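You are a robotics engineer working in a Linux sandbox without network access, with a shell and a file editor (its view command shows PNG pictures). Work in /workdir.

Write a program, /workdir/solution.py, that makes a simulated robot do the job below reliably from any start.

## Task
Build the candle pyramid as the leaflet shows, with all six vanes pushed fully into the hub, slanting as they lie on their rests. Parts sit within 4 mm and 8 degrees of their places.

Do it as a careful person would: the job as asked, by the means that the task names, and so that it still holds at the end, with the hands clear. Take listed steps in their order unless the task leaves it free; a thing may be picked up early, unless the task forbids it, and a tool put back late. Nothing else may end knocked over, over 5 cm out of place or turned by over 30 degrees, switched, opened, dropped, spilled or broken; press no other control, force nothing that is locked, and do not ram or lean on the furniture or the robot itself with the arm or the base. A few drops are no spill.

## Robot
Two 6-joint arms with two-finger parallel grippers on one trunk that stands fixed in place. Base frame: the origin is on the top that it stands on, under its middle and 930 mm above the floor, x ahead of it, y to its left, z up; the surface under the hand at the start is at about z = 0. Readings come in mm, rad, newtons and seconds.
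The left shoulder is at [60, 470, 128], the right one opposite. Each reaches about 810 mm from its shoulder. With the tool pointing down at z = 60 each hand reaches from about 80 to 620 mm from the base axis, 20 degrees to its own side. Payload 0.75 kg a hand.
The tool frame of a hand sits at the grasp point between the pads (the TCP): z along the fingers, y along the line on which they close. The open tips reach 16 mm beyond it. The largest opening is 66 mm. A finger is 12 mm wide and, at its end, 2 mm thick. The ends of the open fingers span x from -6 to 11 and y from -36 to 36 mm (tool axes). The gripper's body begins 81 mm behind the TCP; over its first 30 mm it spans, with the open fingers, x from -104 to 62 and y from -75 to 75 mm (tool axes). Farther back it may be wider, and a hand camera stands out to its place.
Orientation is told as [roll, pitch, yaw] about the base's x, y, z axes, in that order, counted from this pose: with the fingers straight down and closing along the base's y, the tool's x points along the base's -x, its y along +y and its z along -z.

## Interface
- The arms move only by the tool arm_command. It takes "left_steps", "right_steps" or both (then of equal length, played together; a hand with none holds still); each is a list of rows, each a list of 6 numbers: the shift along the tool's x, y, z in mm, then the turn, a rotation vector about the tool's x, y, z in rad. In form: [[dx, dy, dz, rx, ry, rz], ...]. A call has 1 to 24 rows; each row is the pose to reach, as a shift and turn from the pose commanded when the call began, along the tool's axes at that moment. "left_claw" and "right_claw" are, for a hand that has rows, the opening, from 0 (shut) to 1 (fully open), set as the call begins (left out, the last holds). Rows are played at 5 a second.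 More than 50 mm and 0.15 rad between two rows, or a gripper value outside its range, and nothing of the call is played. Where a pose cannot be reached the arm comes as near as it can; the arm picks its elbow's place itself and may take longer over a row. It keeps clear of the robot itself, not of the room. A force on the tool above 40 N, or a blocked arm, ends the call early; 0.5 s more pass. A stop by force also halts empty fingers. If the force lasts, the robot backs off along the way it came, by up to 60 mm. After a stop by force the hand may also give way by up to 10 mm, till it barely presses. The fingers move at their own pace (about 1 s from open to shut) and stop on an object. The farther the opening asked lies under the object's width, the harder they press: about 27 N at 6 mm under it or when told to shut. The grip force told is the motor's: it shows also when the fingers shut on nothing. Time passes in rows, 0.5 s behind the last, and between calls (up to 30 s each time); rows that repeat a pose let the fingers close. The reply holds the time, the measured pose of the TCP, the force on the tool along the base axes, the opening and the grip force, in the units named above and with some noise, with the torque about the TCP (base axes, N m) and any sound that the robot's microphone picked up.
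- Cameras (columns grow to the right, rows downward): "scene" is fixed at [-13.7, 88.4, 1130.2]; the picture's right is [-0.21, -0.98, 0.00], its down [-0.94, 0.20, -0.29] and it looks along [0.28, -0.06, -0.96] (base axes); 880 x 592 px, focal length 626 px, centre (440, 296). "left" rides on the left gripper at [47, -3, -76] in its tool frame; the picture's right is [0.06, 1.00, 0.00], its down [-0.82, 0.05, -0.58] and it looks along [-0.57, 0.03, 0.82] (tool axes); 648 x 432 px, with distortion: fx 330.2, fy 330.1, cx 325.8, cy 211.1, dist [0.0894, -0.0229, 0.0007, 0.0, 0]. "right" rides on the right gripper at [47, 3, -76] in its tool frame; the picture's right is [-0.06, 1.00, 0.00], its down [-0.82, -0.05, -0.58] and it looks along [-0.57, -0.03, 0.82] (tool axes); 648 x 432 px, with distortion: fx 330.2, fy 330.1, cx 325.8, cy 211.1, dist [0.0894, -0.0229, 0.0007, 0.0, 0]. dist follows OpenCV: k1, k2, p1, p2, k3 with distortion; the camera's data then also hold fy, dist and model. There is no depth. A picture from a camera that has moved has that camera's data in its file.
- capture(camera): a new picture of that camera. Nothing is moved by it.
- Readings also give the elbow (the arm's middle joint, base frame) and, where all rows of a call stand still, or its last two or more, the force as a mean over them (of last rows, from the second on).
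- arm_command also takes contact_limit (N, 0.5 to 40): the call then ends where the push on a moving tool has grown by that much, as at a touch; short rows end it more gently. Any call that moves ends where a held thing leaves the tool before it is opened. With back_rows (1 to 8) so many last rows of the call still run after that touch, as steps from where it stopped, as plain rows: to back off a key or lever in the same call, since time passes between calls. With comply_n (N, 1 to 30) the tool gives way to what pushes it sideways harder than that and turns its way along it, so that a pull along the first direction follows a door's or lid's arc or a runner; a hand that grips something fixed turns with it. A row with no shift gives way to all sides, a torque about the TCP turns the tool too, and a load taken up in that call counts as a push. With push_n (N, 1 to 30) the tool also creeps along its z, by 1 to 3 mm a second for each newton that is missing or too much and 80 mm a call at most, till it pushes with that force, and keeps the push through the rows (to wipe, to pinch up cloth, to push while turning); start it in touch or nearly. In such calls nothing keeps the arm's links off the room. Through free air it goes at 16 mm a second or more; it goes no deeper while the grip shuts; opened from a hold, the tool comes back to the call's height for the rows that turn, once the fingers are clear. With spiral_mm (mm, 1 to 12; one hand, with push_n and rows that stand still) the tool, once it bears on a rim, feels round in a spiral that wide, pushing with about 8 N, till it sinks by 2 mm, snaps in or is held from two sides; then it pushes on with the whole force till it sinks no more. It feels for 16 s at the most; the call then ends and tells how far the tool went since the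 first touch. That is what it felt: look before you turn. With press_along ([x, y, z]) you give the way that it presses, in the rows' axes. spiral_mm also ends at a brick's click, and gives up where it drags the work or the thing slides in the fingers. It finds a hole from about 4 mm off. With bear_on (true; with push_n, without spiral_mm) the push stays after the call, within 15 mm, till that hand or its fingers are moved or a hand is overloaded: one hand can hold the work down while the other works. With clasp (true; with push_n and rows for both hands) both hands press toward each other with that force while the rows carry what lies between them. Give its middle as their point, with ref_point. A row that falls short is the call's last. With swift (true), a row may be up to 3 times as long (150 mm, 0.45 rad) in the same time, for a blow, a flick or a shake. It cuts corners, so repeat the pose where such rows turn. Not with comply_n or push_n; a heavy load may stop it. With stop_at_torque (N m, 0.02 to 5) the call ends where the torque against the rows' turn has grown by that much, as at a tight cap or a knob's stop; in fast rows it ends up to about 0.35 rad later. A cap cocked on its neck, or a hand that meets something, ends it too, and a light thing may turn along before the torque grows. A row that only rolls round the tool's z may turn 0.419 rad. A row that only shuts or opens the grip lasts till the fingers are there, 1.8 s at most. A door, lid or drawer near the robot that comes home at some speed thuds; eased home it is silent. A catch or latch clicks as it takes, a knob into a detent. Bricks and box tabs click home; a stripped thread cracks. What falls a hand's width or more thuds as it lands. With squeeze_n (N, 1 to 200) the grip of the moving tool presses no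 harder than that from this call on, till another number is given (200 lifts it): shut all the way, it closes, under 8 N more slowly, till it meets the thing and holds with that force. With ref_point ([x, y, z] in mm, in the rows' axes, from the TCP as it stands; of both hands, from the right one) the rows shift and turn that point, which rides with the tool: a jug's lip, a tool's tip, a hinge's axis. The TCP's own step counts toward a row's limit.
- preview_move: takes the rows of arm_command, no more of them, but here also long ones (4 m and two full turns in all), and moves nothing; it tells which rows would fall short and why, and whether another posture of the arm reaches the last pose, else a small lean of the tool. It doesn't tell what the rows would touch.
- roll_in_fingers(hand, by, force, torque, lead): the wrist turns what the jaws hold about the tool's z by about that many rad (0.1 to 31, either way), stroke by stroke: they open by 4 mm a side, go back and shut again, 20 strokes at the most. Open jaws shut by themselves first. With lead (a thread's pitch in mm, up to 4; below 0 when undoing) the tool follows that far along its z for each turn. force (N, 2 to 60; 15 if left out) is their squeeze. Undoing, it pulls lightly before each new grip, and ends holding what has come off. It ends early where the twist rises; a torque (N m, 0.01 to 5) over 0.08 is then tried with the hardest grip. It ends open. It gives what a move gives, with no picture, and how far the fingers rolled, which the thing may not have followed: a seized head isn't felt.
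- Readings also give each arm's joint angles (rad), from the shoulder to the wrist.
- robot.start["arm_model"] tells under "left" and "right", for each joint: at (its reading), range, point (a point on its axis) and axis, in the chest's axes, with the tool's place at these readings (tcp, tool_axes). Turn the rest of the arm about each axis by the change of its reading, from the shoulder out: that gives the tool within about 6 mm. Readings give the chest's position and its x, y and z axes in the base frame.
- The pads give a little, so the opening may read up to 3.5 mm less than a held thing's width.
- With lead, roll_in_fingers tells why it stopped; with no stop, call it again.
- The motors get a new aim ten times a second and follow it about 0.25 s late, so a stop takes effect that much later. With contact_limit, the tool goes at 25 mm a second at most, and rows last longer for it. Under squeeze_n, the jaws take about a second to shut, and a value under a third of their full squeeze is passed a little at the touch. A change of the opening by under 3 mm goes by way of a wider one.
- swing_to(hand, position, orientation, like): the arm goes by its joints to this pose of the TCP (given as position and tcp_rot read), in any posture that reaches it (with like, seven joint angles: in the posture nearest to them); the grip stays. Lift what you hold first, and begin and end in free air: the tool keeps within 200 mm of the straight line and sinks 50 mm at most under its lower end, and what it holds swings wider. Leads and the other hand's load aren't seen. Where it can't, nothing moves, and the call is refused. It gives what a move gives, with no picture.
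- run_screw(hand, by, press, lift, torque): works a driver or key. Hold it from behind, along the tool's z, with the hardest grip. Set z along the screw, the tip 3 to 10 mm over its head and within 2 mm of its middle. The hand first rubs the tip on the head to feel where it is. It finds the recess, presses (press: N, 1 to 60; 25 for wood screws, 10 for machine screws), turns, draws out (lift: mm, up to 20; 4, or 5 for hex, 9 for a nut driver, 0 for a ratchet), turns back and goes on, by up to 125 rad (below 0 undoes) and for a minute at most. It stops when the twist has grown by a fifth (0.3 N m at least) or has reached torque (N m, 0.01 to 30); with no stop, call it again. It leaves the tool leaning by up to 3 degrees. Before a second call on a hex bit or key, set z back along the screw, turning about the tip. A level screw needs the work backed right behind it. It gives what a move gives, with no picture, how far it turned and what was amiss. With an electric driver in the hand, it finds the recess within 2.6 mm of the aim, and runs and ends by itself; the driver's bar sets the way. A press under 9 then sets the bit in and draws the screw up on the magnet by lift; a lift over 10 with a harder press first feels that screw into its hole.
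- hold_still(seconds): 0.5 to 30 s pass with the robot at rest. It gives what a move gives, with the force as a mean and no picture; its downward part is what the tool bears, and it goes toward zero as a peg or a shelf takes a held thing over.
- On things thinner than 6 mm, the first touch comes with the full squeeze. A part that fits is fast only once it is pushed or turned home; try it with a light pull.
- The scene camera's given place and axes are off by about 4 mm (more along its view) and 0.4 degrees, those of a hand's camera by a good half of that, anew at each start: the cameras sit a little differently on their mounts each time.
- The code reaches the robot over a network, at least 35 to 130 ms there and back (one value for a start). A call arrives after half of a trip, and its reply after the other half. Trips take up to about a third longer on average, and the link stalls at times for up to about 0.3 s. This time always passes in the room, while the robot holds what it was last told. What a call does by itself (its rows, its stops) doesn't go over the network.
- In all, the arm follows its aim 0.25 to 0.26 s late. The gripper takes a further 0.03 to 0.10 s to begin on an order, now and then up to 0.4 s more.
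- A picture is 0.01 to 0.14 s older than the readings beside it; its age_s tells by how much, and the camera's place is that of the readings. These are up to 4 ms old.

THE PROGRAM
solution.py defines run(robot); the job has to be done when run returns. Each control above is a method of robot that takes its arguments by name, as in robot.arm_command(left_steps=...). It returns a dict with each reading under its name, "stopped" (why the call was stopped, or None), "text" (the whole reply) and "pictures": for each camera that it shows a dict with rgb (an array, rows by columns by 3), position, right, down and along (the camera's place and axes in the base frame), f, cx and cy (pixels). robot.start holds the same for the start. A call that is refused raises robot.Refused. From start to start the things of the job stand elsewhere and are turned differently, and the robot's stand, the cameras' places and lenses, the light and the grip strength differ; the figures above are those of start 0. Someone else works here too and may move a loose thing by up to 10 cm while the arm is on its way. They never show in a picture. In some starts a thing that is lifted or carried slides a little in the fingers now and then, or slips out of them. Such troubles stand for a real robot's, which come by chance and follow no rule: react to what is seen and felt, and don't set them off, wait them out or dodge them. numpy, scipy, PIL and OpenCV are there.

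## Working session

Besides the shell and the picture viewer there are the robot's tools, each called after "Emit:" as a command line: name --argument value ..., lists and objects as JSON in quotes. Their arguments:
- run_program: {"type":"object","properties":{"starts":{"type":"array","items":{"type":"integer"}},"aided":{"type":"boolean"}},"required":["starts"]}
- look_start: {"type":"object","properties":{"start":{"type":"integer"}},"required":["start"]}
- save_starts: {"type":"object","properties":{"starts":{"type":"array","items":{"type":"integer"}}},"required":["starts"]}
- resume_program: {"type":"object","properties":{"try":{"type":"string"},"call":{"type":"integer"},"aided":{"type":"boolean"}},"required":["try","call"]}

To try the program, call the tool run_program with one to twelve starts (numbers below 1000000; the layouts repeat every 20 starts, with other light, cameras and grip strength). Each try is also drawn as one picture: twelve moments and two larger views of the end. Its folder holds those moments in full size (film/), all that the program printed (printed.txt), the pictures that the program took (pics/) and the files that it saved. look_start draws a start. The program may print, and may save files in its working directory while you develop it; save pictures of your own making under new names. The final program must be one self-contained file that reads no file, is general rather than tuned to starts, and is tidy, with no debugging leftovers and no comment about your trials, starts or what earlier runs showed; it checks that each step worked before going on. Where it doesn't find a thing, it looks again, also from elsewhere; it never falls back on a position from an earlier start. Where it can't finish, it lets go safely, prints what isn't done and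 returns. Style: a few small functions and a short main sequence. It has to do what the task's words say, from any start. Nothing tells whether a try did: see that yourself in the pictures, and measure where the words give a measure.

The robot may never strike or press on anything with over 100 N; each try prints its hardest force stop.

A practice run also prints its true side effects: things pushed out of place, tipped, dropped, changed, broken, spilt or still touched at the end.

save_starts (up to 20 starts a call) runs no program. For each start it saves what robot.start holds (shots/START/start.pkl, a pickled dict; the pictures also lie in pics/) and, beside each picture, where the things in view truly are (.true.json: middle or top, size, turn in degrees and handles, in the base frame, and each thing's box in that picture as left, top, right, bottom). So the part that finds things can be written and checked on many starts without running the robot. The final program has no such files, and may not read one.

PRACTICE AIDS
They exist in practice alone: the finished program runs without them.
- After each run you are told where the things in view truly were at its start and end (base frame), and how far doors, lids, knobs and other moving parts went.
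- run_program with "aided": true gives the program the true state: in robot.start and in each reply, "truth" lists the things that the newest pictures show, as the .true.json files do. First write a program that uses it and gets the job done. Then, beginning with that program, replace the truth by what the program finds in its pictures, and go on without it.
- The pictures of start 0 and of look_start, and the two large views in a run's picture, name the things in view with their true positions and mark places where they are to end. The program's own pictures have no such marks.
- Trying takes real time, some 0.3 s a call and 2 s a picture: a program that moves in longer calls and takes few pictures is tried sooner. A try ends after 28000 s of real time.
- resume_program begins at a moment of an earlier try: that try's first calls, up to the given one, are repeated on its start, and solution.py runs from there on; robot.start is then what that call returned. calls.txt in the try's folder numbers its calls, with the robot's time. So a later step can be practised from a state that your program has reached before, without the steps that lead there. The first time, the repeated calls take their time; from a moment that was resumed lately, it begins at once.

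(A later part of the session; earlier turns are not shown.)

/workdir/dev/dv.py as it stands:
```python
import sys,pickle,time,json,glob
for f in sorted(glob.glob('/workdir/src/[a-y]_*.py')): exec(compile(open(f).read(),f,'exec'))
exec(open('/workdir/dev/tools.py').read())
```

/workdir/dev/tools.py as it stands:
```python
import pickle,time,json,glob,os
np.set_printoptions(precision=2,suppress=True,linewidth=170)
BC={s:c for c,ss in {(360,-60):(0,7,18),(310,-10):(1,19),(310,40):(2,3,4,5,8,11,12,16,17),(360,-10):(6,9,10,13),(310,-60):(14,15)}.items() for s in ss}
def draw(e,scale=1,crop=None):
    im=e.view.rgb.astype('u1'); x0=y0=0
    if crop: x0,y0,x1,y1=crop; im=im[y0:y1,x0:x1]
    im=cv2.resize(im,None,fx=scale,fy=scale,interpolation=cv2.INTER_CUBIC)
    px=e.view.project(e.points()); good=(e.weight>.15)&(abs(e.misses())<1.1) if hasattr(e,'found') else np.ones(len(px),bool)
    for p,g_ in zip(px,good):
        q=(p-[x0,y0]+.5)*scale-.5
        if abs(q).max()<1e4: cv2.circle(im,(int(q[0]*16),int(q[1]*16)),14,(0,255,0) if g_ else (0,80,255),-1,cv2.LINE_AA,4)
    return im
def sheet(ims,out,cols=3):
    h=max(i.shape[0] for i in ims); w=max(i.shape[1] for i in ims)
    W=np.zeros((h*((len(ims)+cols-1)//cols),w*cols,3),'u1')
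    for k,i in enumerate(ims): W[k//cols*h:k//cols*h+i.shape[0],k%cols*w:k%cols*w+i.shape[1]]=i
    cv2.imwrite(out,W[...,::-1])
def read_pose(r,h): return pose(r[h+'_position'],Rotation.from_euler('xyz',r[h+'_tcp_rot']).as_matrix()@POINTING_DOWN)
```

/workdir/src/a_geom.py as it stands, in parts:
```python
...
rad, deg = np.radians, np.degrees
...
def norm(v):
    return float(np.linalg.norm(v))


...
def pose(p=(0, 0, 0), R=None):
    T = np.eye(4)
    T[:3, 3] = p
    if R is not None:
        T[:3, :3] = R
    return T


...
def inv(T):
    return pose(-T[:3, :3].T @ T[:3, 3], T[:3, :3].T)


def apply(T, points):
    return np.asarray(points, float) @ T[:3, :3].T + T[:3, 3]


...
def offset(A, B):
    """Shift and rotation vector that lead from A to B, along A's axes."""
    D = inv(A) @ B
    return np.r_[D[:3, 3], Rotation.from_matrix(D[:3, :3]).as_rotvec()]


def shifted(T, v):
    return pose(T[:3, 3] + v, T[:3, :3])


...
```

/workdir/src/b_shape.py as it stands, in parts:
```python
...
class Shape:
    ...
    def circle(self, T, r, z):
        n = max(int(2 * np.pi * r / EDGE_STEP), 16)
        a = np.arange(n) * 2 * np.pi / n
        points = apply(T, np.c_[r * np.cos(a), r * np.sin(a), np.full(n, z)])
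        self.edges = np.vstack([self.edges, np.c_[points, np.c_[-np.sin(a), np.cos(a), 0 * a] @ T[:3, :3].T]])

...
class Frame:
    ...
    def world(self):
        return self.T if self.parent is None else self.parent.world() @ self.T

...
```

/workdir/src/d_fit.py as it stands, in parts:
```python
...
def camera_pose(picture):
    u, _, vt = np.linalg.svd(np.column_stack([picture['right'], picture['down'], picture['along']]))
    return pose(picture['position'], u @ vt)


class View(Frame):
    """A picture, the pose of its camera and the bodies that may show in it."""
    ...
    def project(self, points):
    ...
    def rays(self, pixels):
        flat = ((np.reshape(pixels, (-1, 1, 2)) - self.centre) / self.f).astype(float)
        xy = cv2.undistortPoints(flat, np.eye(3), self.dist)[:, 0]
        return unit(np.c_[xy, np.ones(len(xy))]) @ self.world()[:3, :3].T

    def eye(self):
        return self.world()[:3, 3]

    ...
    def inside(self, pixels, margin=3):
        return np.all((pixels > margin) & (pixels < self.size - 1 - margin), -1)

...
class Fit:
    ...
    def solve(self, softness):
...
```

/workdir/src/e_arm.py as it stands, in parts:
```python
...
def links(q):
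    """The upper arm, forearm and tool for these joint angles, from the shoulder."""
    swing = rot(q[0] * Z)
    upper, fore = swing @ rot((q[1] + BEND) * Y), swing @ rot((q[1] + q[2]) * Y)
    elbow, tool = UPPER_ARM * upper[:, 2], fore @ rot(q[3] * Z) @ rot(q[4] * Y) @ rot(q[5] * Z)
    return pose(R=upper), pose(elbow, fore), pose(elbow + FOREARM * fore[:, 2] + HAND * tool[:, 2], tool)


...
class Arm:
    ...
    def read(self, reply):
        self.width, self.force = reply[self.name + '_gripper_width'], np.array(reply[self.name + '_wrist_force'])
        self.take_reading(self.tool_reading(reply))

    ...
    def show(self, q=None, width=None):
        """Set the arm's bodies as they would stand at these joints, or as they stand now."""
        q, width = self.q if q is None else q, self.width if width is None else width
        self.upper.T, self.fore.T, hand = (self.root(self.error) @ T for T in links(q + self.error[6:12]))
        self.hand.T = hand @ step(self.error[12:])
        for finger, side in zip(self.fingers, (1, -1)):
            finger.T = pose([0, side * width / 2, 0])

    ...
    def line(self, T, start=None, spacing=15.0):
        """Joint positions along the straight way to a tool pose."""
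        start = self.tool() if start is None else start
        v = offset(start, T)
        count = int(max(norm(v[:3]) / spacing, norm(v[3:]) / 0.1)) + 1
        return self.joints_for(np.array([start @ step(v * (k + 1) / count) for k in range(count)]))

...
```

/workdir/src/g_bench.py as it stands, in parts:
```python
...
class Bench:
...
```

View /tmp/a.png

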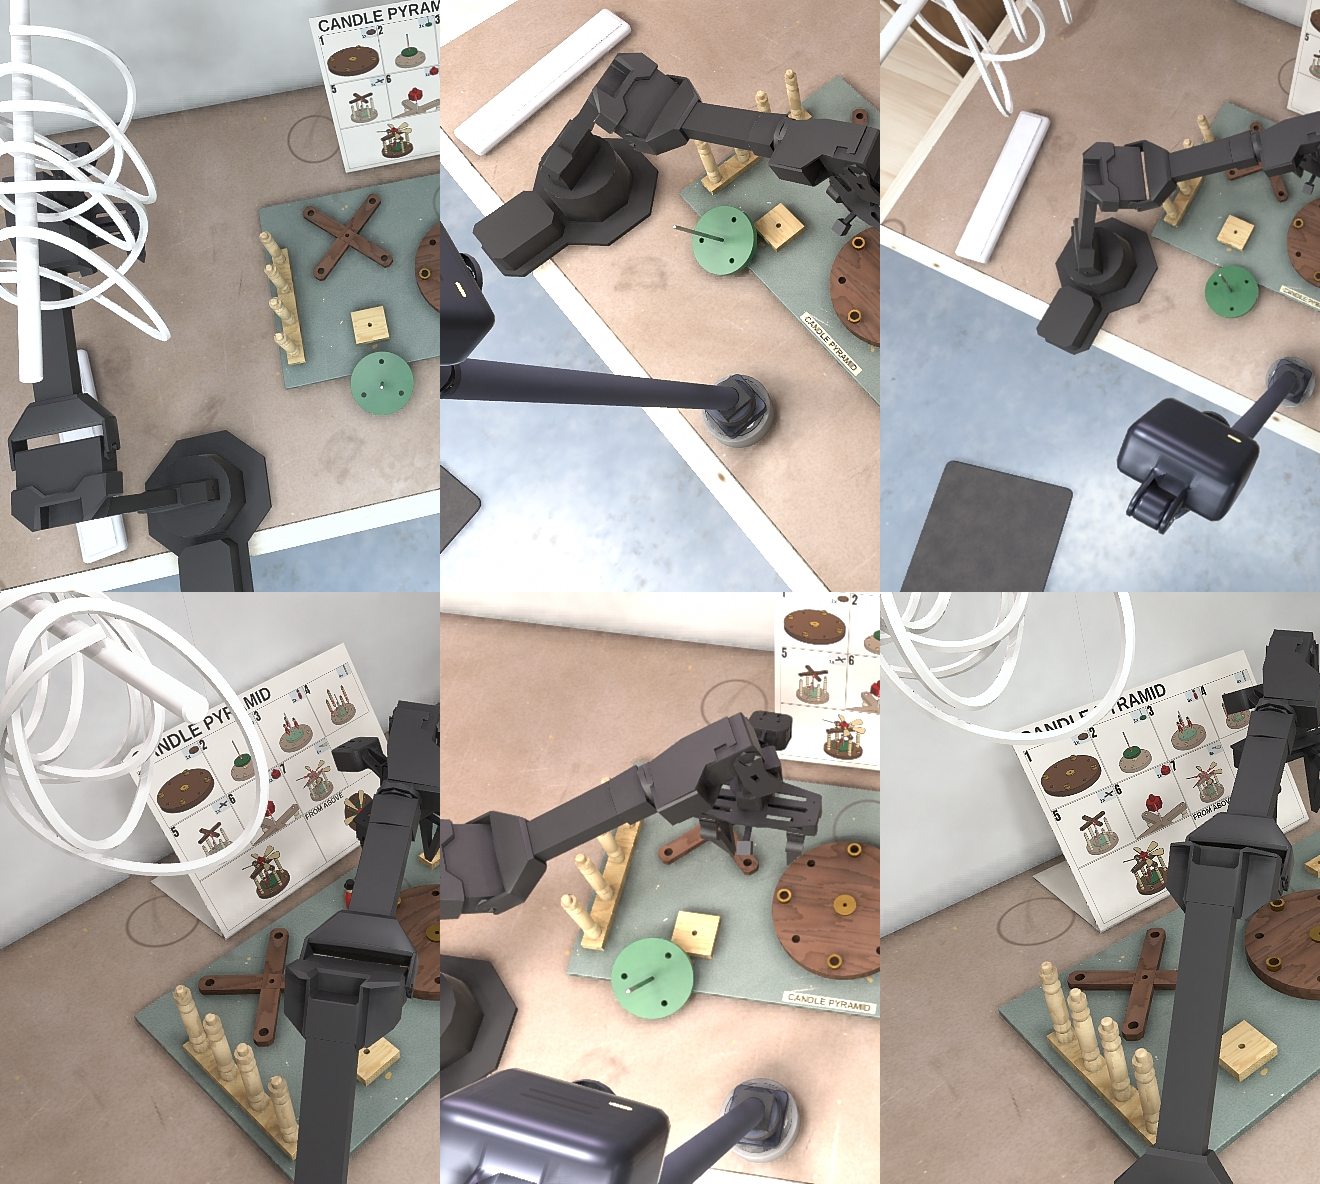

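```bash
cd /workdir && export OMP_NUM_THREADS=1 && cat > /tmp/x2.py <<'E'
exec(open('/workdir/dev/dv.py').read())
V=[]
ims=[]
for s in range(20):
    st=pickle.load(open(f'shots/{s}/start.pkl','rb')); p=st['pictures']['scene']
    v=View(p,shifted(camera_pose(p),-np.r_[BC[s],0])); V.append(v)
    ims.append(cv2.resize(v.rgb.astype('u1'),None,fx=.37,fy=.37,interpolation=cv2.INTER_AREA))
sheet(ims,'/tmp/a.png',4)
G=np.mgrid[-300:430:6,250:900:6,250:1000:6].reshape(3,-1).T.astype(float)
ok=np.ones(len(G),bool); n=np.zeros(len(G))
for v in V:
    rgb=v.rgb; m=((rgb.min(2)>175)&(np.ptp(rgb,axis=2)<22)).astype('u1'); m=cv2.dilate(m,np.ones((11,11)))
    px=v.project(G); ins=v.inside(px)&(apply(inv(v.T),G)[:,2]>50); i=np.rint(px[ins]).astype(int)
    w=m[i[:,1],i[:,0]]>0; idx=np.nonzero(ins)[0]; ok[idx[~w]]=False; n[idx]+=1
k=ok&(n>=5); P=G[k]; print(len(P),P.min(0),P.max(0))
import matplotlib
E
python3 /tmp/x2.py 2>&1 | tail -3
```

```text
  File "/tmp/x2.py", line 16, in <module>
    import matplotlib
ModuleNotFoundError: No module named 'matplotlib'
```

View /tmp/a.png

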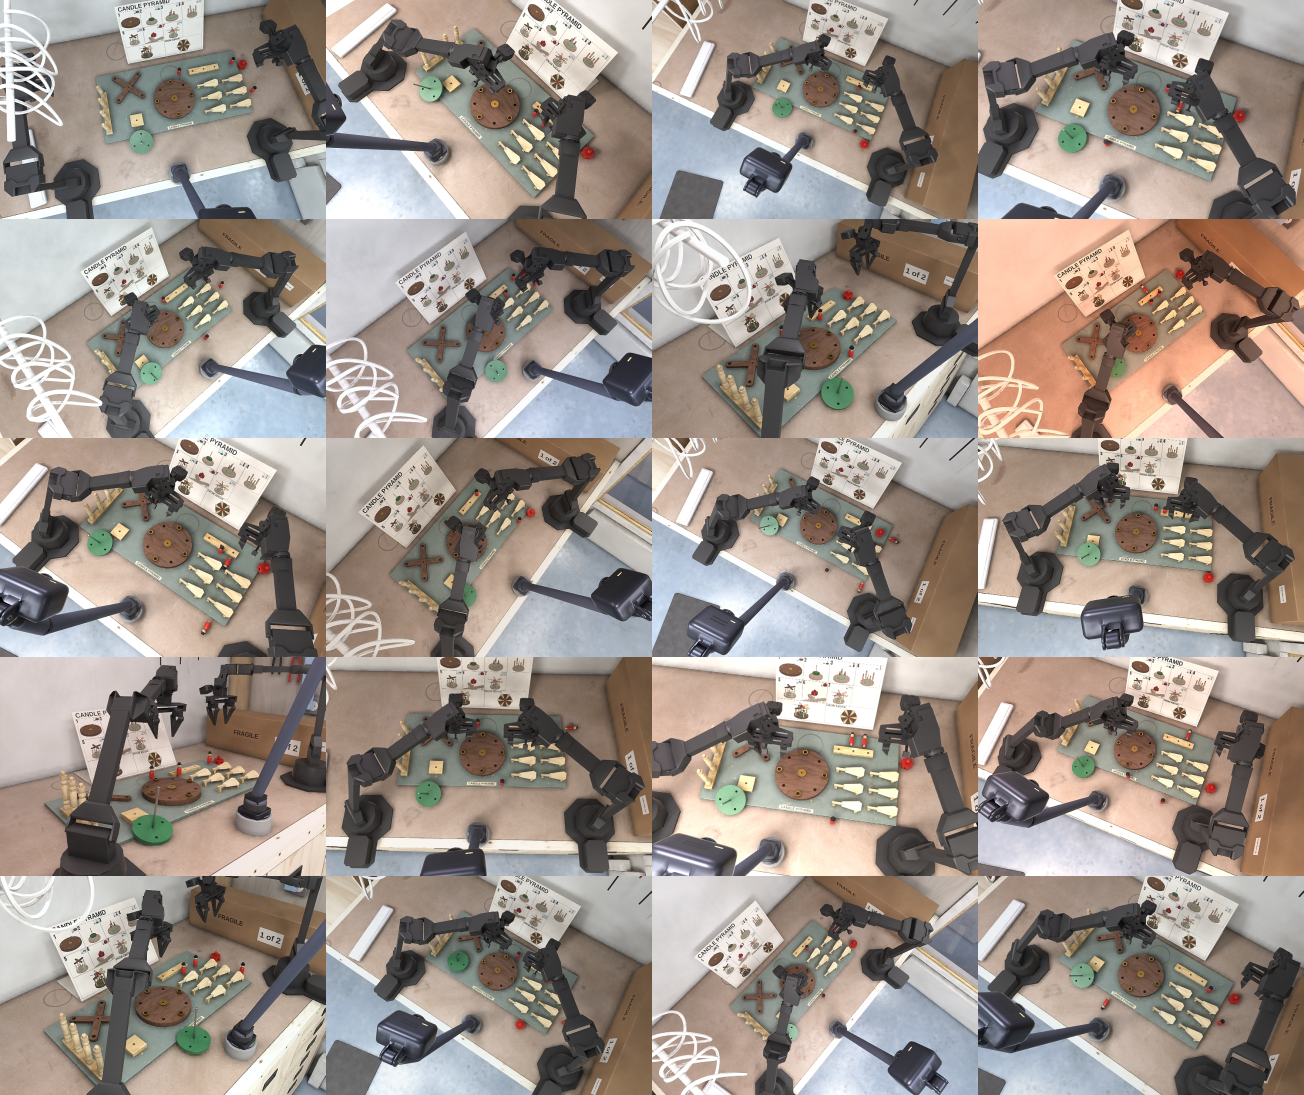

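```bash
cd /workdir && export OMP_NUM_THREADS=1 && cat > /tmp/x2.py <<'E'
exec(open('/workdir/dev/dv.py').read())
V={}
for s in range(20):
    st=pickle.load(open(f'shots/{s}/start.pkl','rb')); p=st['pictures']['scene']
    V[s]=View(p,shifted(camera_pose(p),-np.r_[BC[s],0]))
ims=[]
for s in (0,4,5,7,9,18):
    im=V[s].rgb.astype('u1').copy()
    for x in range(0,880,50): cv2.line(im,(x,0),(x,591),(0,0,255),1) if x<=300 else None
    for y in range(0,592,50): cv2.line(im,(0,y),(300,y),(0,0,255),1); cv2.putText(im,str(y),(302,y+5),0,.45,(255,0,0))
    ims.append(im[:,:350])
sheet(ims,'/tmp/a.png',3)
E
python3 /tmp/x2.py 2>&1 | tail -3
```

```text
(no output)
```

View /tmp/a.png

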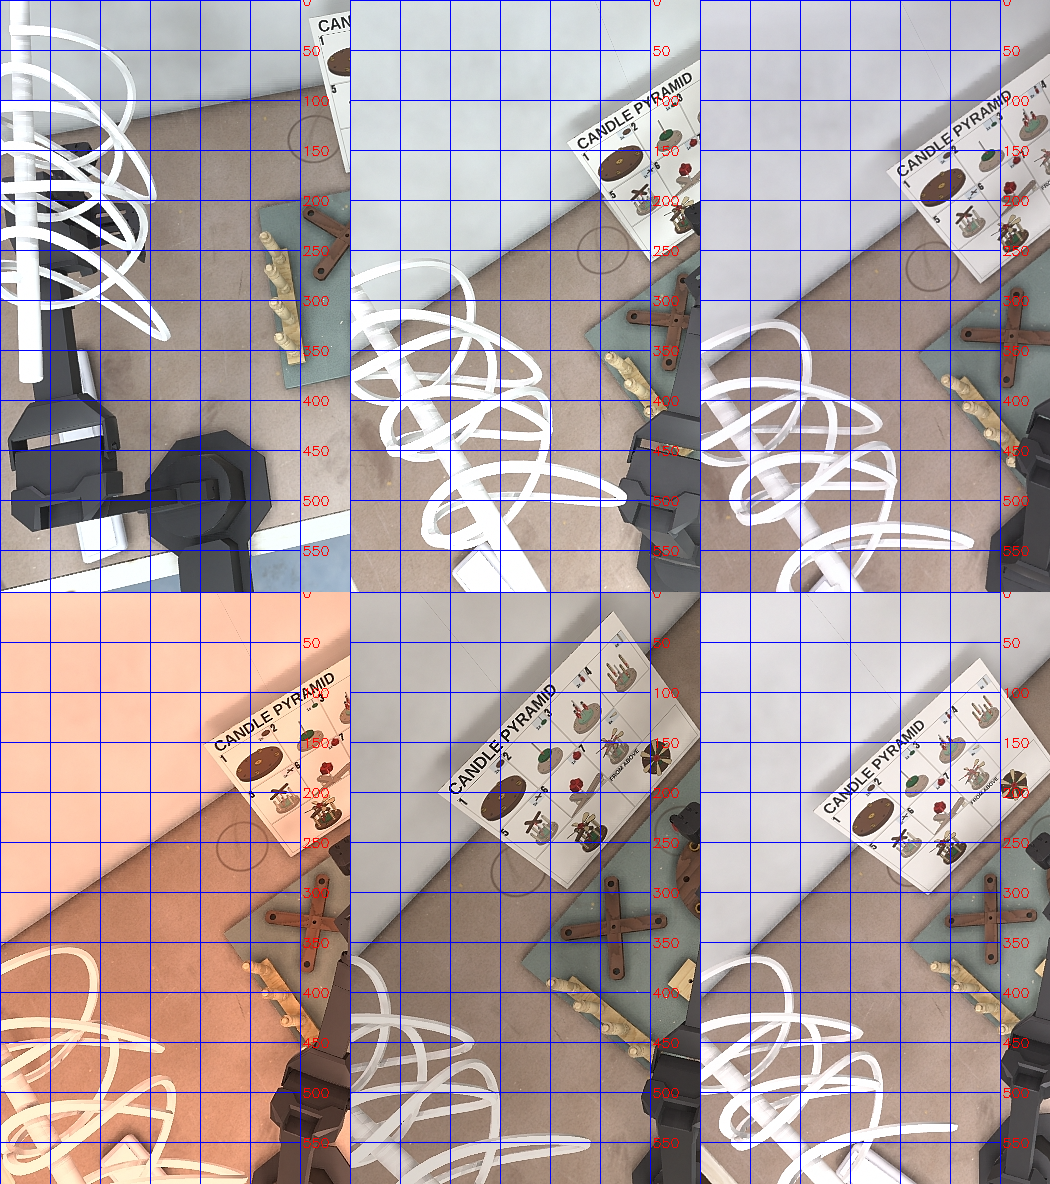

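```bash
cd /workdir && export OMP_NUM_THREADS=1 && cat > /tmp/x2.py <<'E'
exec(open('/workdir/dev/dv.py').read())
V={}
for s in range(20):
    st=pickle.load(open(f'shots/{s}/start.pkl','rb')); p=st['pictures']['scene']
    V[s]=View(p,shifted(camera_pose(p),-np.r_[BC[s],0]))
def tri(obs):
    A=0;b=0
    for s,px in obs.items():
        r=V[s].rays(np.array([px],float))[0]; M=np.eye(3)-np.outer(r,r); A=A+M; b=b+M@V[s].eye()
    p=np.linalg.solve(A,b); return p,[round(norm(V[s].project(p)-px)) for s,px in obs.items()]
print('tip',tri({0:(168,338),4:(276,497),5:(273,542),7:(245,583),9:(240,550),18:(256,535)}))
print('rod end',tri({0:(30,382),6:(200,118)}))
G=np.mgrid[-350:430:5,150:800:5,350:950:5].reshape(3,-1).T.astype('f4')
bad=np.zeros(len(G),'u1'); n=np.zeros(len(G),'u1')
for s,v in V.items():
    rgb=v.rgb; 
    if s in (7,12): continue
    thr={9:140,6:170,5:170}.get(s,185)
    m=((rgb.min(2)>thr)&(np.ptp(rgb,axis=2)<25)).astype('u1'); m=cv2.dilate(m,np.ones((15,15)))
    idx=np.nonzero(bad<1)[0]; g=G[idx]
    px=v.project(g); ins=v.inside(px)&(apply(inv(v.T),g)[:,2]>50); i=np.rint(px[ins]).astype(int)
    w=m[i[:,1],i[:,0]]>0; idx=idx[ins]; bad[idx[~w]]+=1; n[idx]+=1
k=(bad==0)&(n>=5); P=G[k]; print(len(P),P.min(0),P.max(0))
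ims=[]
for a,b in ((0,1),(0,2),(1,2)):
    im=np.full((650,800,3),255,'u1'); o=[-350,150,350]
    for t in range(-300,1000,100):
        if 0<=t-o[a]<800: cv2.line(im,(t-o[a],0),(t-o[a],650),(200,200,255)); cv2.putText(im,str(t),(t-o[a],640),0,.4,(255,0,0))
        cv2.line(im,(0,650-(t-o[b])),(800,650-(t-o[b])),(200,200,255)); cv2.putText(im,str(t),(0,650-(t-o[b])),0,.4,(255,0,0))
    for p in P: cv2.circle(im,(int(p[a]-o[a]),int(650-(p[b]-o[b]))),2,(0,0,0),-1)
    ims.append(im[:,:600])
sheet(ims,'/tmp/a.png',3)
E
python3 /tmp/x2.py 2>&1 | tail -3
```

```text
tip (array([-191.05,  358.09,  575.04]), [9, 4, 5, 5, 5, 3])
rod end (array([-248.05,  411.81,  693.99]), [4, 6])
114329 [-325.  150.  350.] [425. 645. 930.]
```

View /tmp/a.png

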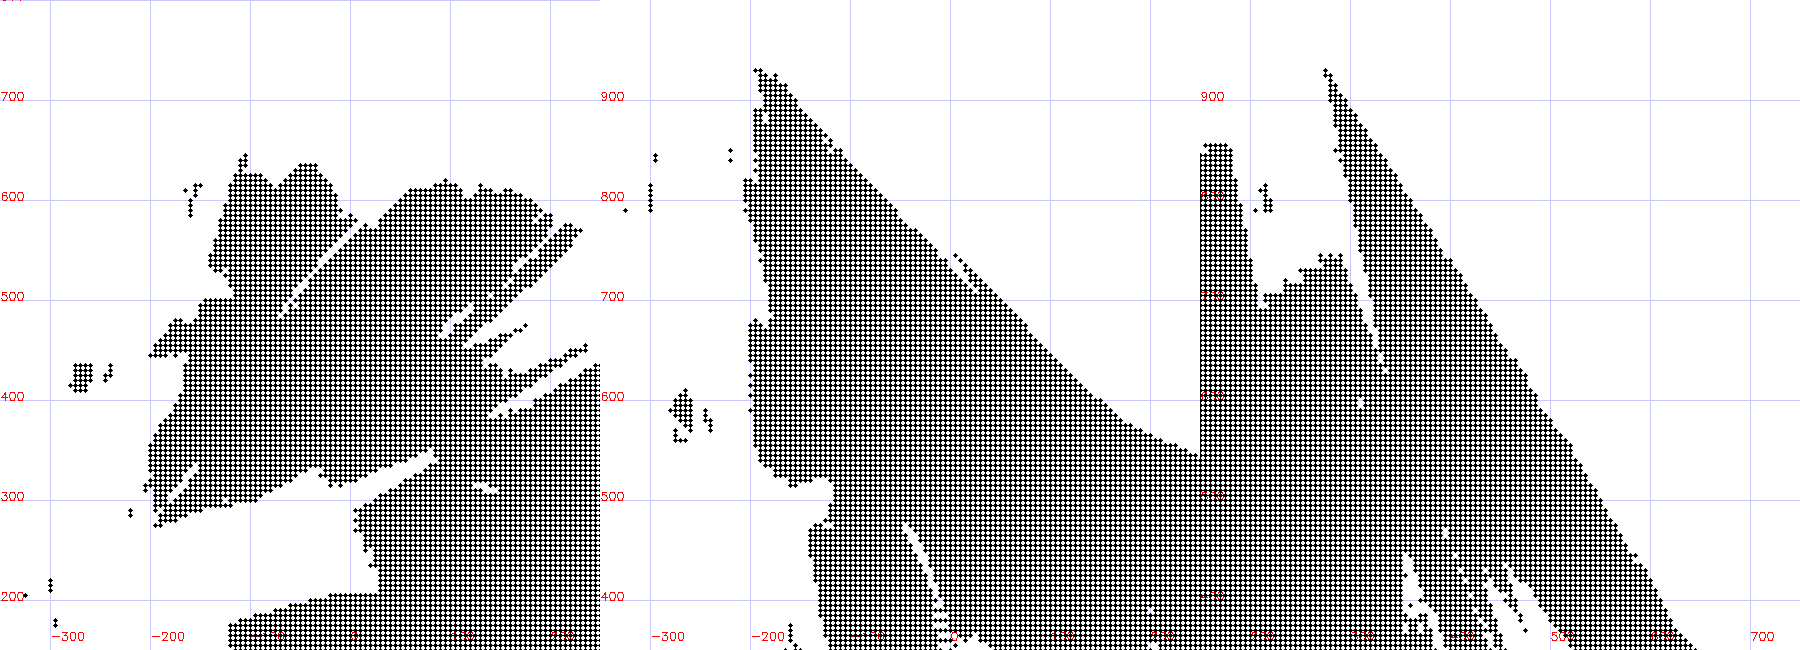

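```bash
cd /workdir && export OMP_NUM_THREADS=1 && cat > /tmp/x2.py <<'E'
exec(open('/workdir/dev/dv.py').read())
class R: pass
for run,s,ts in (('009_start16',16,0),('009_start17',17,0)):
    L=pickle.load(open(f'runs/{run}/log.pkl','rb'))['follow']
    r=R(); r.start=pickle.load(open(f'shots/{s}/start.pkl','rb')); b=Bench(r)
    S=pickle.load(open(sorted(glob.glob(f'runs/{run}/S*.pkl'))[-1],'rb')); b.stand.T=S['stand']; b.left.error=S['arms'][0]['error']
    for name,t,q0,path,aim,q,way,trim,force,held in L:
        if name!='left': continue
        def top(q):
            b.left.show(q); P=np.vstack([apply(x.world(),x.shape.skin) for x in b.left.bodies]); P=P[(P[:,1]>265)]
            return P[P[:,2].argmax()] if len(P) else np.zeros(3)
        tp=max([top(x) for x in np.vstack([np.linspace(q0,path[0],5),path])],key=lambda p:p[2])
        if aim is None or tp[2]>520: print(run,'t',t,'stopped' if aim is None else '',deg(q).round(),top(q),'path top',tp)
ims=[]
for s in (12,2,10,17,16,6):
    ims.append(np.array(pickle.load(open(f'shots/{s}/start.pkl','rb'))['pictures']['scene']['rgb'])[:330,500:])
sheet(ims,'/tmp/a.png',3)
E
python3 /tmp/x2.py 2>&1 | tail -30; grep leant runs/009_start17/printed.txt | cut -c1-250; sed -n '18,19p;32p' runs/009_start16/calls.txt; sed -n '18p;67p' runs/009_start17/calls.txt
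```

```text
009_start16 t 3.6 stopped [-56. -38.  99.   0. 102. -56.] [-195.84  300.01  581.24] path top [-150.17  266.05  596.91]
009_start16 t 11.6  [-51. -19. 106.  -1.  98.  -7.] [-73.84 268.78 475.29] path top [-195.84  300.01  581.24]
009_start16 t 24.4  [ -1. -50. 111.   0. 100.  -0.] [-168.6   459.21  550.4 ] path top [-169.45  459.95  553.67]
009_start16 t 42.1 stopped [ -5. -48. 111.   1.  98.   4.] [-147.42  451.52  546.13] path top [-168.6   459.21  550.4 ]
009_start16 t 47.5  [-74.   3. 105.   4.  72.  72.] [-258.09  366.24  458.03] path top [-147.42  451.52  546.13]
009_start17 t 4.0  [  0. -50. 110.  -0. 100.   0.] [-178.95  402.09  551.92] path top [-172.35  269.67  578.83]
009_start17 t 11.9  [-28. -27. 116.  -4.  88.  48.] [-55.93 295.6  455.7 ] path top [-178.95  402.09  551.92]
009_start17 t 28.5  [ -1. -50. 110.   0. 101.  -1.] [-176.4   400.45  552.41] path top [-178.02  401.66  552.44]
009_start17 t 46.7  [-60. -21. 120.  -0.  86. -34.] [-317.77  476.18  461.21] path top [-176.4   400.45  552.41]
009_start17 t 107.3 stopped [ -5. -41. 108.  -4.  97.   8.] [-121.64  389.96  546.21] path top [-132.47  390.96  555.11]
009_start17 t 130.4  [-30.  17.  97. -36.  72.  99.] [-153.47  337.86  432.46] path top [-121.64  389.96  546.21]
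  ! call 18 arm_command None ["left joints allow a turn about the tool's z of: [2.967, -2.967]", 'the left forearm leant on something, up to 13 N']
  ! call 67 arm_command stopped in row 17 (left hand): the arm was blocked; the commanded pose is now the measured one ["left joints allow a turn about the tool's z of: [2.793, -3.142]", 'the left forearm leant on something, up to 22 N', 'stops so fa
18 21.8 s capture
19 24.4 s arm_command
32 42.1 s arm_command
18 28.5 s arm_command
67 107.3 s arm_command
```

View /tmp/a.png

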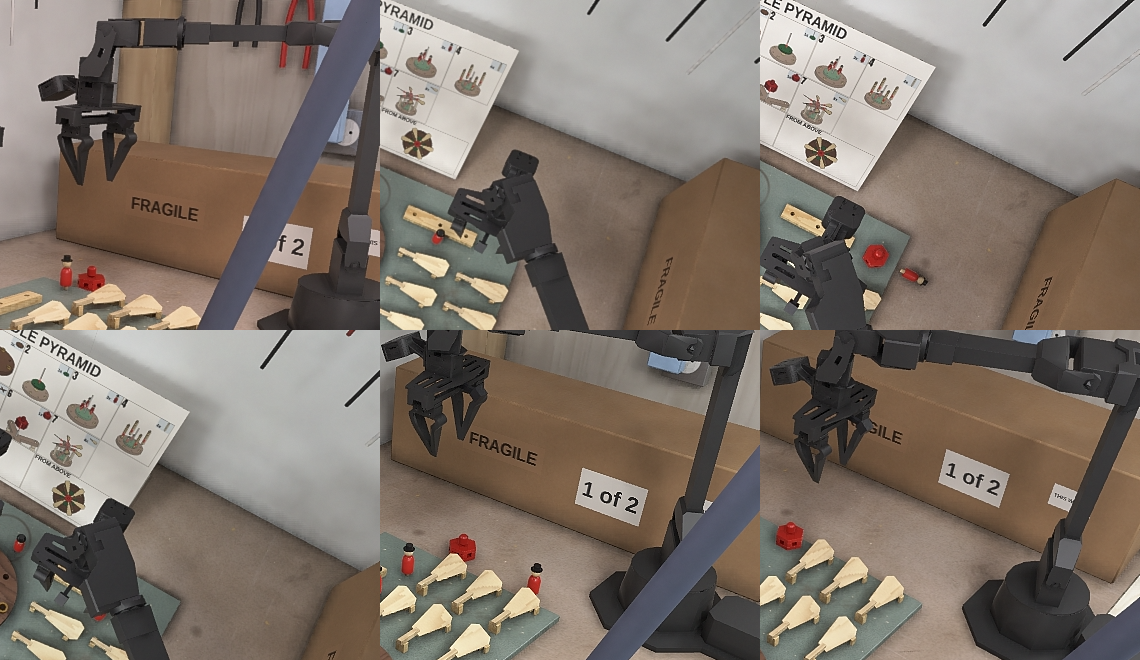

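```bash
cd /workdir && export OMP_NUM_THREADS=1 && ls runs/009_start16/pics | head -8; ls runs/009_start16 | grep -v '^L' ; cat > /tmp/x2.py <<'E'
exec(open('/workdir/dev/dv.py').read())
run='009_start16'
L=pickle.load(open(f'runs/{run}/log.pkl','rb'))['follow']
calls=[l.split() for l in open(f'runs/{run}/calls.txt')]
caps=[float(c[1]) for c in calls if c[3]=='capture']
fs=sorted(glob.glob(f'runs/{run}/pics/*.json'))
fs=[f for f in fs if 'true' not in f]
print(len(caps),len(fs),fs[:5]); print(open(fs[8]).read())
st=pickle.load(open('shots/16/start.pkl','rb'))
N={h:inv(read_pose(st,h))@camera_pose(st['pictures'][h]) for h in ('left','right')}
print(N)
for t,f in zip(caps,fs[-len(caps):]):
    h=f.split('_')[-1][:-5]
    if h=='scene': continue
    e=[l for l in L if l[0]==h and l[1]<=t+.01][-1]
    T=pose([60,470 if h=='left' else -470,128])@links(e[5])[2]
    o=offset(T,camera_pose(json.load(open(f)))@inv(N[h])); print(h,t,round(t-e[1],1),o[:3],deg(o[3:]))
E
python3 /tmp/x2.py 2>&1 | head -70
```

```text
000_left.json
000_left.png
000_right.json
000_right.png
000_scene.json
000_scene.png
006_scene.json
006_scene.png
S0031.pkl
S0065.pkl
S0104.pkl
S0140.pkl
S0183.pkl
calls.txt
film
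film.png
log.pkl
pics
printed.txt
solution.py
70 73 ['runs/009_start16/pics/000_left.json', 'runs/009_start16/pics/000_right.json', 'runs/009_start16/pics/000_scene.json', 'runs/009_start16/pics/006_scene.json', 'runs/009_start16/pics/007_scene.json']
{"position": [268.2, 205.7, 284.0], "right": [0.9287, 0.3698, 0.0289], "down": [0.3317, -0.8631, 0.3808], "along": [0.1657, -0.344, -0.9242], "f": 330.2, "cx": 325.8, "cy": 211.1, "fy": 330.1, "dist": [0.0894, -0.0229, 0.0007, 0.0, 0], "model": "radial", "age_s": 0.019}
{'left': array([[  0.06,  -0.82,  -0.57,  46.63],
       [  1.  ,   0.05,   0.03,  -2.97],
       [  0.  ,  -0.57,   0.82, -75.92],
       [  0.  ,   0.  ,   0.  ,   1.  ]]), 'right': array([[ -0.06,  -0.82,  -0.57,  47.76],
       [  1.  ,  -0.05,  -0.04,   3.48],
       [  0.  ,  -0.57,   0.82, -75.78],
       [  0.  ,   0.  ,   0.  ,   1.  ]])}
left 8.5 4.9 [-0.98 -1.47 -0.68] [-0.08 -0.2   0.03]
left 11.6 0.0 [-0.05  0.18 -0.06] [-0.01  0.03  0.13]
left 14.0 0.1 [ 0.1  -0.54 -0.1 ] [ 0.08  0.03 -0.  ]
left 17.3 0.1 [-0.09  0.57 -0.37] [-0.   -0.09  0.07]
left 19.3 0.0 [ 0.4   0.1  -0.27] [-0.02 -0.18  0.18]
left 21.8 0.1 [ 0.05  0.08 -0.37] [ 0.08 -0.05 -0.04]
right 24.4 17.6 [ 0.68 -0.33  1.04] [ 0.1   0.07 -0.21]
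right 27.1 0.1 [-1.3   0.12  0.05] [-0.15  0.04 -0.03]
right 29.9 0.0 [0.03 0.17 0.14] [-0.07 -0.04 -0.01]
right 31.7 0.1 [-1.    0.05  0.42] [-0.02 -0.09 -0.07]
right 35.4 0.1 [-1.59  0.14 -0.35] [-0.27 -0.09 -0.16]
right 38.1 0.1 [-0.94  0.29 -0.43] [-0.13  0.08  0.05]
left 47.6 0.1 [-0.    0.98  0.14] [-0.03 -0.21  0.1 ]
left 51.1 0.1 [-0.5   0.52 -0.64] [-0.11 -0.29  0.  ]
left 66.7 0.1 [ 0.14  0.24 -0.52] [-0.01 -0.15 -0.02]
right 66.7 3.9 [-2.06 -1.4   0.36] [-0.14 -0.18 -0.08]
left 70.2 0.1 [-0.25  0.44 -0.38] [-0.04 -0.17 -0.05]
right 70.2 7.4 [-2.3  -1.76  0.49] [-0.12 -0.2  -0.13]
left 71.6 0.0 [-0.04  0.21 -0.15] [ 0.08 -0.14 -0.01]
right 71.7 8.9 [-2.38 -1.8   0.53] [-0.11 -0.21 -0.14]
left 76.1 0.1 [-0.05  0.41 -0.07] [-0.02 -0.2  -0.03]
right 76.2 13.4 [-2.35 -2.12  0.86] [-0.09 -0.22 -0.18]
left 81.7 1.5 [-0.43  0.32 -1.58] [ 0.07 -0.15  0.02]
right 81.8 19.0 [-2.56 -2.32  0.97] [-0.09 -0.24 -0.22]
left 82.5 2.3 [-0.68  0.47 -1.83] [ 0.04 -0.18  0.03]
right 86.5 0.0 [-1.47 -0.6   0.48] [-0.21 -0.15 -0.01]
right 90.9 0.0 [-1.46 -0.59  0.57] [-0.19 -0.24  0.02]
right 104.7 0.0 [-1.73 -0.4   0.33] [-0.16 -0.05  0.08]
left 104.8 4.8 [ 0.04 -0.55 -0.27] [ 0.07 -0.35 -0.04]
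right 108.2 0.0 [-1.03 -0.75  0.6 ] [-0.2  -0.14  0.05]
left 108.3 8.3 [ 0.1  -0.76 -0.45] [ 0.06 -0.36 -0.05]
right 113.1 0.1 [-1.46 -0.46  0.31] [-0.21 -0.1   0.08]
left 113.2 13.2 [ 0.1  -0.97 -0.72] [ 0.03 -0.37 -0.04]
right 122.7 0.1 [-1.55 -0.73  0.67] [-0.24 -0.11  0.04]
left 122.8 22.8 [-0.1  -1.04 -1.27] [-0.03 -0.42 -0.03]
right 127.8 1.3 [-3.67 -0.93 -2.1 ] [-0.1   0.13 -0.38]
left 127.8 27.8 [-0.24 -1.12 -1.57] [-0.07 -0.43 -0.01]
left 128.4 28.4 [-0.24 -1.12 -1.57] [-0.07 -0.43 -0.01]
right 132.8 0.1 [-1.44 -1.37  0.05] [-0.17 -0.21 -0.06]
right 141.9 0.0 [-0.2  -0.28 -0.32] [-0.01 -0.03 -0.13]
right 154.8 0.0 [-0.62  0.01  0.24] [-0.08  0.04 -0.05]
left 154.9 4.3 [ 1.06  0.24 -0.41] [-0.15 -0.14 -0.06]
right 159.0 0.1 [-0.77  0.29 -0.09] [-0.08  0.1   0.01]
left 159.1 8.5 [ 1.38 -0.15 -0.32] [-0.13 -0.12 -0.07]
right 176.1 0.1 [-0.67  0.41 -0.03] [-0.02  0.04 -0.06]
left 176.1 25.5 [ 1.95 -0.59 -0.83] [-0.15 -0.12 -0.05]
right 181.2 1.3 [ 0.04 -1.08 -0.08] [ 0.35  0.17 -0.32]
left 181.2 30.6 [ 1.99 -0.77 -0.98] [-0.16 -0.13 -0.05]
left 181.7 31.1 [ 1.98 -0.77 -0.98] [-0.16 -0.13 -0.04]
right 187.8 0.0 [-0.74 -1.41  0.  ] [-0.08 -0.17  0.01]
right 197.2 0.0 [-1.39 -0.76  0.52] [-0.25 -0.18 -0.05]
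right 213.7 0.1 [-1.22  0.09  0.36] [-0.18  0.03  0.04]
left 213.7 5.3 [0.34 0.8  1.35] [-0.1 -0.  -0. ]
right 219.0 0.1 [-1.49 -0.22  0.52] [-0.21 -0.04  0.03]
left 219.1 10.7 [1.02 1.5  1.79] [-0.22  0.06  0.03]
right 223.4 0.0 [-1.28 -0.03  0.22] [-0.14 -0.1   0.04]
left 223.5 15.1 [1.34 1.83 2.21] [-0.28  0.09  0.04]
right 241.1 0.1 [-1.28 -0.07  0.44] [-0.18 -0.06  0.03]
left 241.2 32.8 [1.83 2.45 3.29] [-0.42  0.16  0.04]
right 246.2 1.3 [ 0.11  0.5  -0.13] [-0.24  0.01  0.25]
left 246.2 37.8 [1.86 2.63 3.4 ] [-0.45  0.17  0.03]
```

```bash
cd /workdir && export OMP_NUM_THREADS=1 && cat > /tmp/x2.py <<'E'
exec(open('/workdir/dev/dv.py').read())
for h in ('left','right'):
    Ns=[]
    for s in range(20):
        st=pickle.load(open(f'shots/{s}/start.pkl','rb')); Ns.append(offset(pose(),inv(read_pose(st,h))@camera_pose(st['pictures'][h])))
    Ns=np.array(Ns); Ns[:,3:]=deg(Ns[:,3:]); print(h,Ns.mean(0),Ns.std(0)); print(Ns[:8])
E
python3 /tmp/x2.py 2>&1 | head -70; cat runs/009_start16/pics/000_right.json; python3 -c "
import pickle
st=pickle.load(open('/workdir/shots/16/start.pkl','rb')); print(st['text'][:900])"
```

```text
left [ 46.93  -2.84 -76.3  -28.09 -26.44  83.63] [0.29 0.23 0.2  0.06 0.09 0.05]
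[[ 46.91  -2.75 -76.34 -28.05 -26.43  83.63]
 [ 46.79  -2.76 -76.52 -28.05 -26.52  83.64]
 [ 47.44  -3.2  -76.4  -28.15 -26.39  83.66]
 [ 46.45  -2.84 -76.52 -28.06 -26.45  83.6 ]
 [ 46.84  -2.83 -76.01 -28.09 -26.57  83.66]
 [ 47.22  -2.73 -76.26 -28.15 -26.65  83.64]
 [ 46.59  -2.66 -76.03 -28.14 -26.5   83.68]
 [ 46.48  -2.82 -76.21 -28.13 -26.38  83.55]]
right [ 47.45   2.95 -75.85 -26.87 -28.53  90.2 ] [0.62 0.65 0.26 0.06 0.08 0.07]
[[ 47.     2.17 -75.82 -26.77 -28.48  90.18]
 [ 47.65   3.59 -75.69 -26.9  -28.64  90.13]
 [ 46.59   3.77 -75.62 -26.91 -28.48  90.31]
 [ 47.85   3.17 -75.99 -26.93 -28.53  90.17]
 [ 47.94   2.82 -75.88 -26.84 -28.63  90.27]
 [ 47.6    2.17 -76.18 -26.88 -28.65  90.26]
 [ 48.01   2.76 -75.77 -26.88 -28.56  90.15]
 [ 47.94   2.86 -75.62 -26.92 -28.55  90.12]]
{"position": [330.7, -289.8, 328.3], "right": [0.0558, 0.9984, -0.0108], "down": [0.828, -0.0403, 0.5594], "along": [0.558, -0.0402, -0.8289], "f": 330.2, "cx": 325.8, "cy": 211.1, "fy": 330.1, "dist": [0.0894, -0.0229, 0.0007, 0.0, 0], "model": "radial", "age_s": 0.044}time: 0.0
left_position: [349.7, 44.1, 223.5]
left_tcp_rot: [0.019, 0.014, -0.009]
left_wrist_force: [1.4, -1.0, 1.3]
left_moment: [0.07, 0.01, 0.0]
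left_gripper_width: 65.9
left_gripper_force: 0.1
left_joint angles: [0.972, 0.696, 0.0, 0.524, 0.002, 1.946, 0.963]
left_elbow: [195.2, 274.9, 318.1]
right_position: [377.1, -293.7, 251.7]
right_tcp_rot: [-0.008, 0.018, 0.004]
right_wrist_force: [-0.5, -0.2, 1.0]
right_moment: [-0.01, -0.06, 0.03]
right_gripper_width: 66.0
right_gripper_force: 0.1
right_joint angles: [0.508, 0.028, 0.0, 1.459, 0.002, 1.676, 0.503]
right_elbow: [119.9, -439.4, 425.7]
chest position: [0.0, -0.0, 128.0]
chest axes: [[1.0, -0.0004, 0.0], [0.0004, 1.0, 0.0], [0.0, 0.0, 1.0]]
```

```bash
cd /workdir && grep -v '  ! call' runs/009_start17/printed.txt | cut -c1-200 | sed -n '11,32p'; cat dev/mont.py
```

```text
== state before turntable call 30 t45
 look11 c32 t47 l 0.4mm 0.21d marks 0.78/243 cpu0.2
 identify turntable True [-69.3 205.   14.4] tilt0.3 yaw30.0 cpu1.2
 grasp turntable [-69.3 205.   14.4] tilt0.3 yaw30.0 az-165 lean35 dn cost 0.5 cpu0.9
 look12 c34 t54 l 1.3mm 0.29d marks 0.79/444 | turntable 0.72/569 d1.1,0.2 [-69.9 205.2  15.2] tilt0.1 yaw30.0 cpu0.4
  settle [-0.16 -0.24 -1.02] -> [-0.16 -0.24 -1.02] 0 calls; trim [ 0.17 -0.09 -0.3   0.19  0.22 -0.04]
  gripped 5.0
 look13 c44 t68 l 1.1mm 0.15d r 2.5mm 0.26d marks 0.83/543 | turntable 0.75/610 d1.4,0.4 [-0.2 -0.9 48.3] tilt0.5 yaw74.8 cpu0.6
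  settle [-0.78  0.85 -3.56] -> [-0.32 -0.38 -0.4 ] 3 calls; trim [-0.09  0.17  0.15  0.43  0.01  0.15]
 look14 c50 t73 l 0.6mm 0.06d r 0.6mm 0.09d marks 0.86/602 | turntable 0.76/622 d0.4,0.2 [ 0.5 -0.9 39.3] tilt0.3 yaw75.2 cpu0.5
   pushed: left 12.7 [ 2.9 -3.9 15. ] 5.1
   wiggled: left 12.3 [-5.2  5.6  0.8] 5.0
   pushed: left 12.3 [ 4.3 -3.3 14. ] 5.1
   wiggled: left 12.1 [-7.8  6.3  0.7] 5.0
   pushed: left 12.0 [ 0.4 -2.  14.4] 5.1
 look15 c57 t92 l 0.6mm 0.13d r 1.1mm 0.15d marks 0.86/605 | turntable 0.75/582 d12.2,6.4 [ 3.9  1.6 36.8] tilt4.3 yaw76.8 cpu0.6
   seen: left 12.8 [ 2.51 -3.35 12.75 -0.02 -0.07  0.03]
 look16 c63 t97 l 0.5mm 0.17d r 0.2mm 0.02d marks 0.85/596 | turntable 0.81/649 d2.1,4.1 [ 5.2  0.6 36.7] tilt0.1 yaw77.0 cpu0.6
 look17 c64 t97 l 0.2mm 0.03d marks 0.87/250 | turntable 0.80/212 d0.3,9.9 [ 5.1  0.5 36.9] tilt0.2 yaw86.9 cpu0.2
== state before singer call 64 t97
 look18 c66 t101 r 2.5mm 0.15d marks 0.80/195 cpu0.2
 identify singer True [  93.3 -252.4   12.8] tilt0.2 yaw-0.0 cpu0.6
import sys,glob
from PIL import Image, ImageDraw
def mont(files,out,cols=3,scale=1.0):
    ims=[Image.open(f).convert('RGB') for f in files]
    w=int(max(i.width for i in ims)*scale); h=int(max(i.height for i in ims)*scale)
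    rows=(len(ims)+cols-1)//cols
    W=Image.new('RGB',(w*cols,h*rows))
    for k,(i,f) in enumerate(zip(ims,files)):
        i=i.resize((int(i.width*scale),int(i.height*scale)),Image.LANCZOS)
        ImageDraw.Draw(i).text((3,3),f.split('/')[-1],fill=(255,255,0))
        W.paste(i,((k%cols)*w,(k//cols)*h))
    W.save(out)
if __name__=='__main__':
    mont(sys.argv[4:],sys.argv[1],int(sys.argv[2]),float(sys.argv[3]))
```

```bash
cd /workdir && python3 - <<'E'
import cv2,numpy as np
ims=[cv2.imread(f'runs/009_start16/L{k:03d}.jpg') for k in (15,23,38)]
cv2.imwrite('/tmp/a.png',np.vstack(ims))
E
```

```text
(no output)
```

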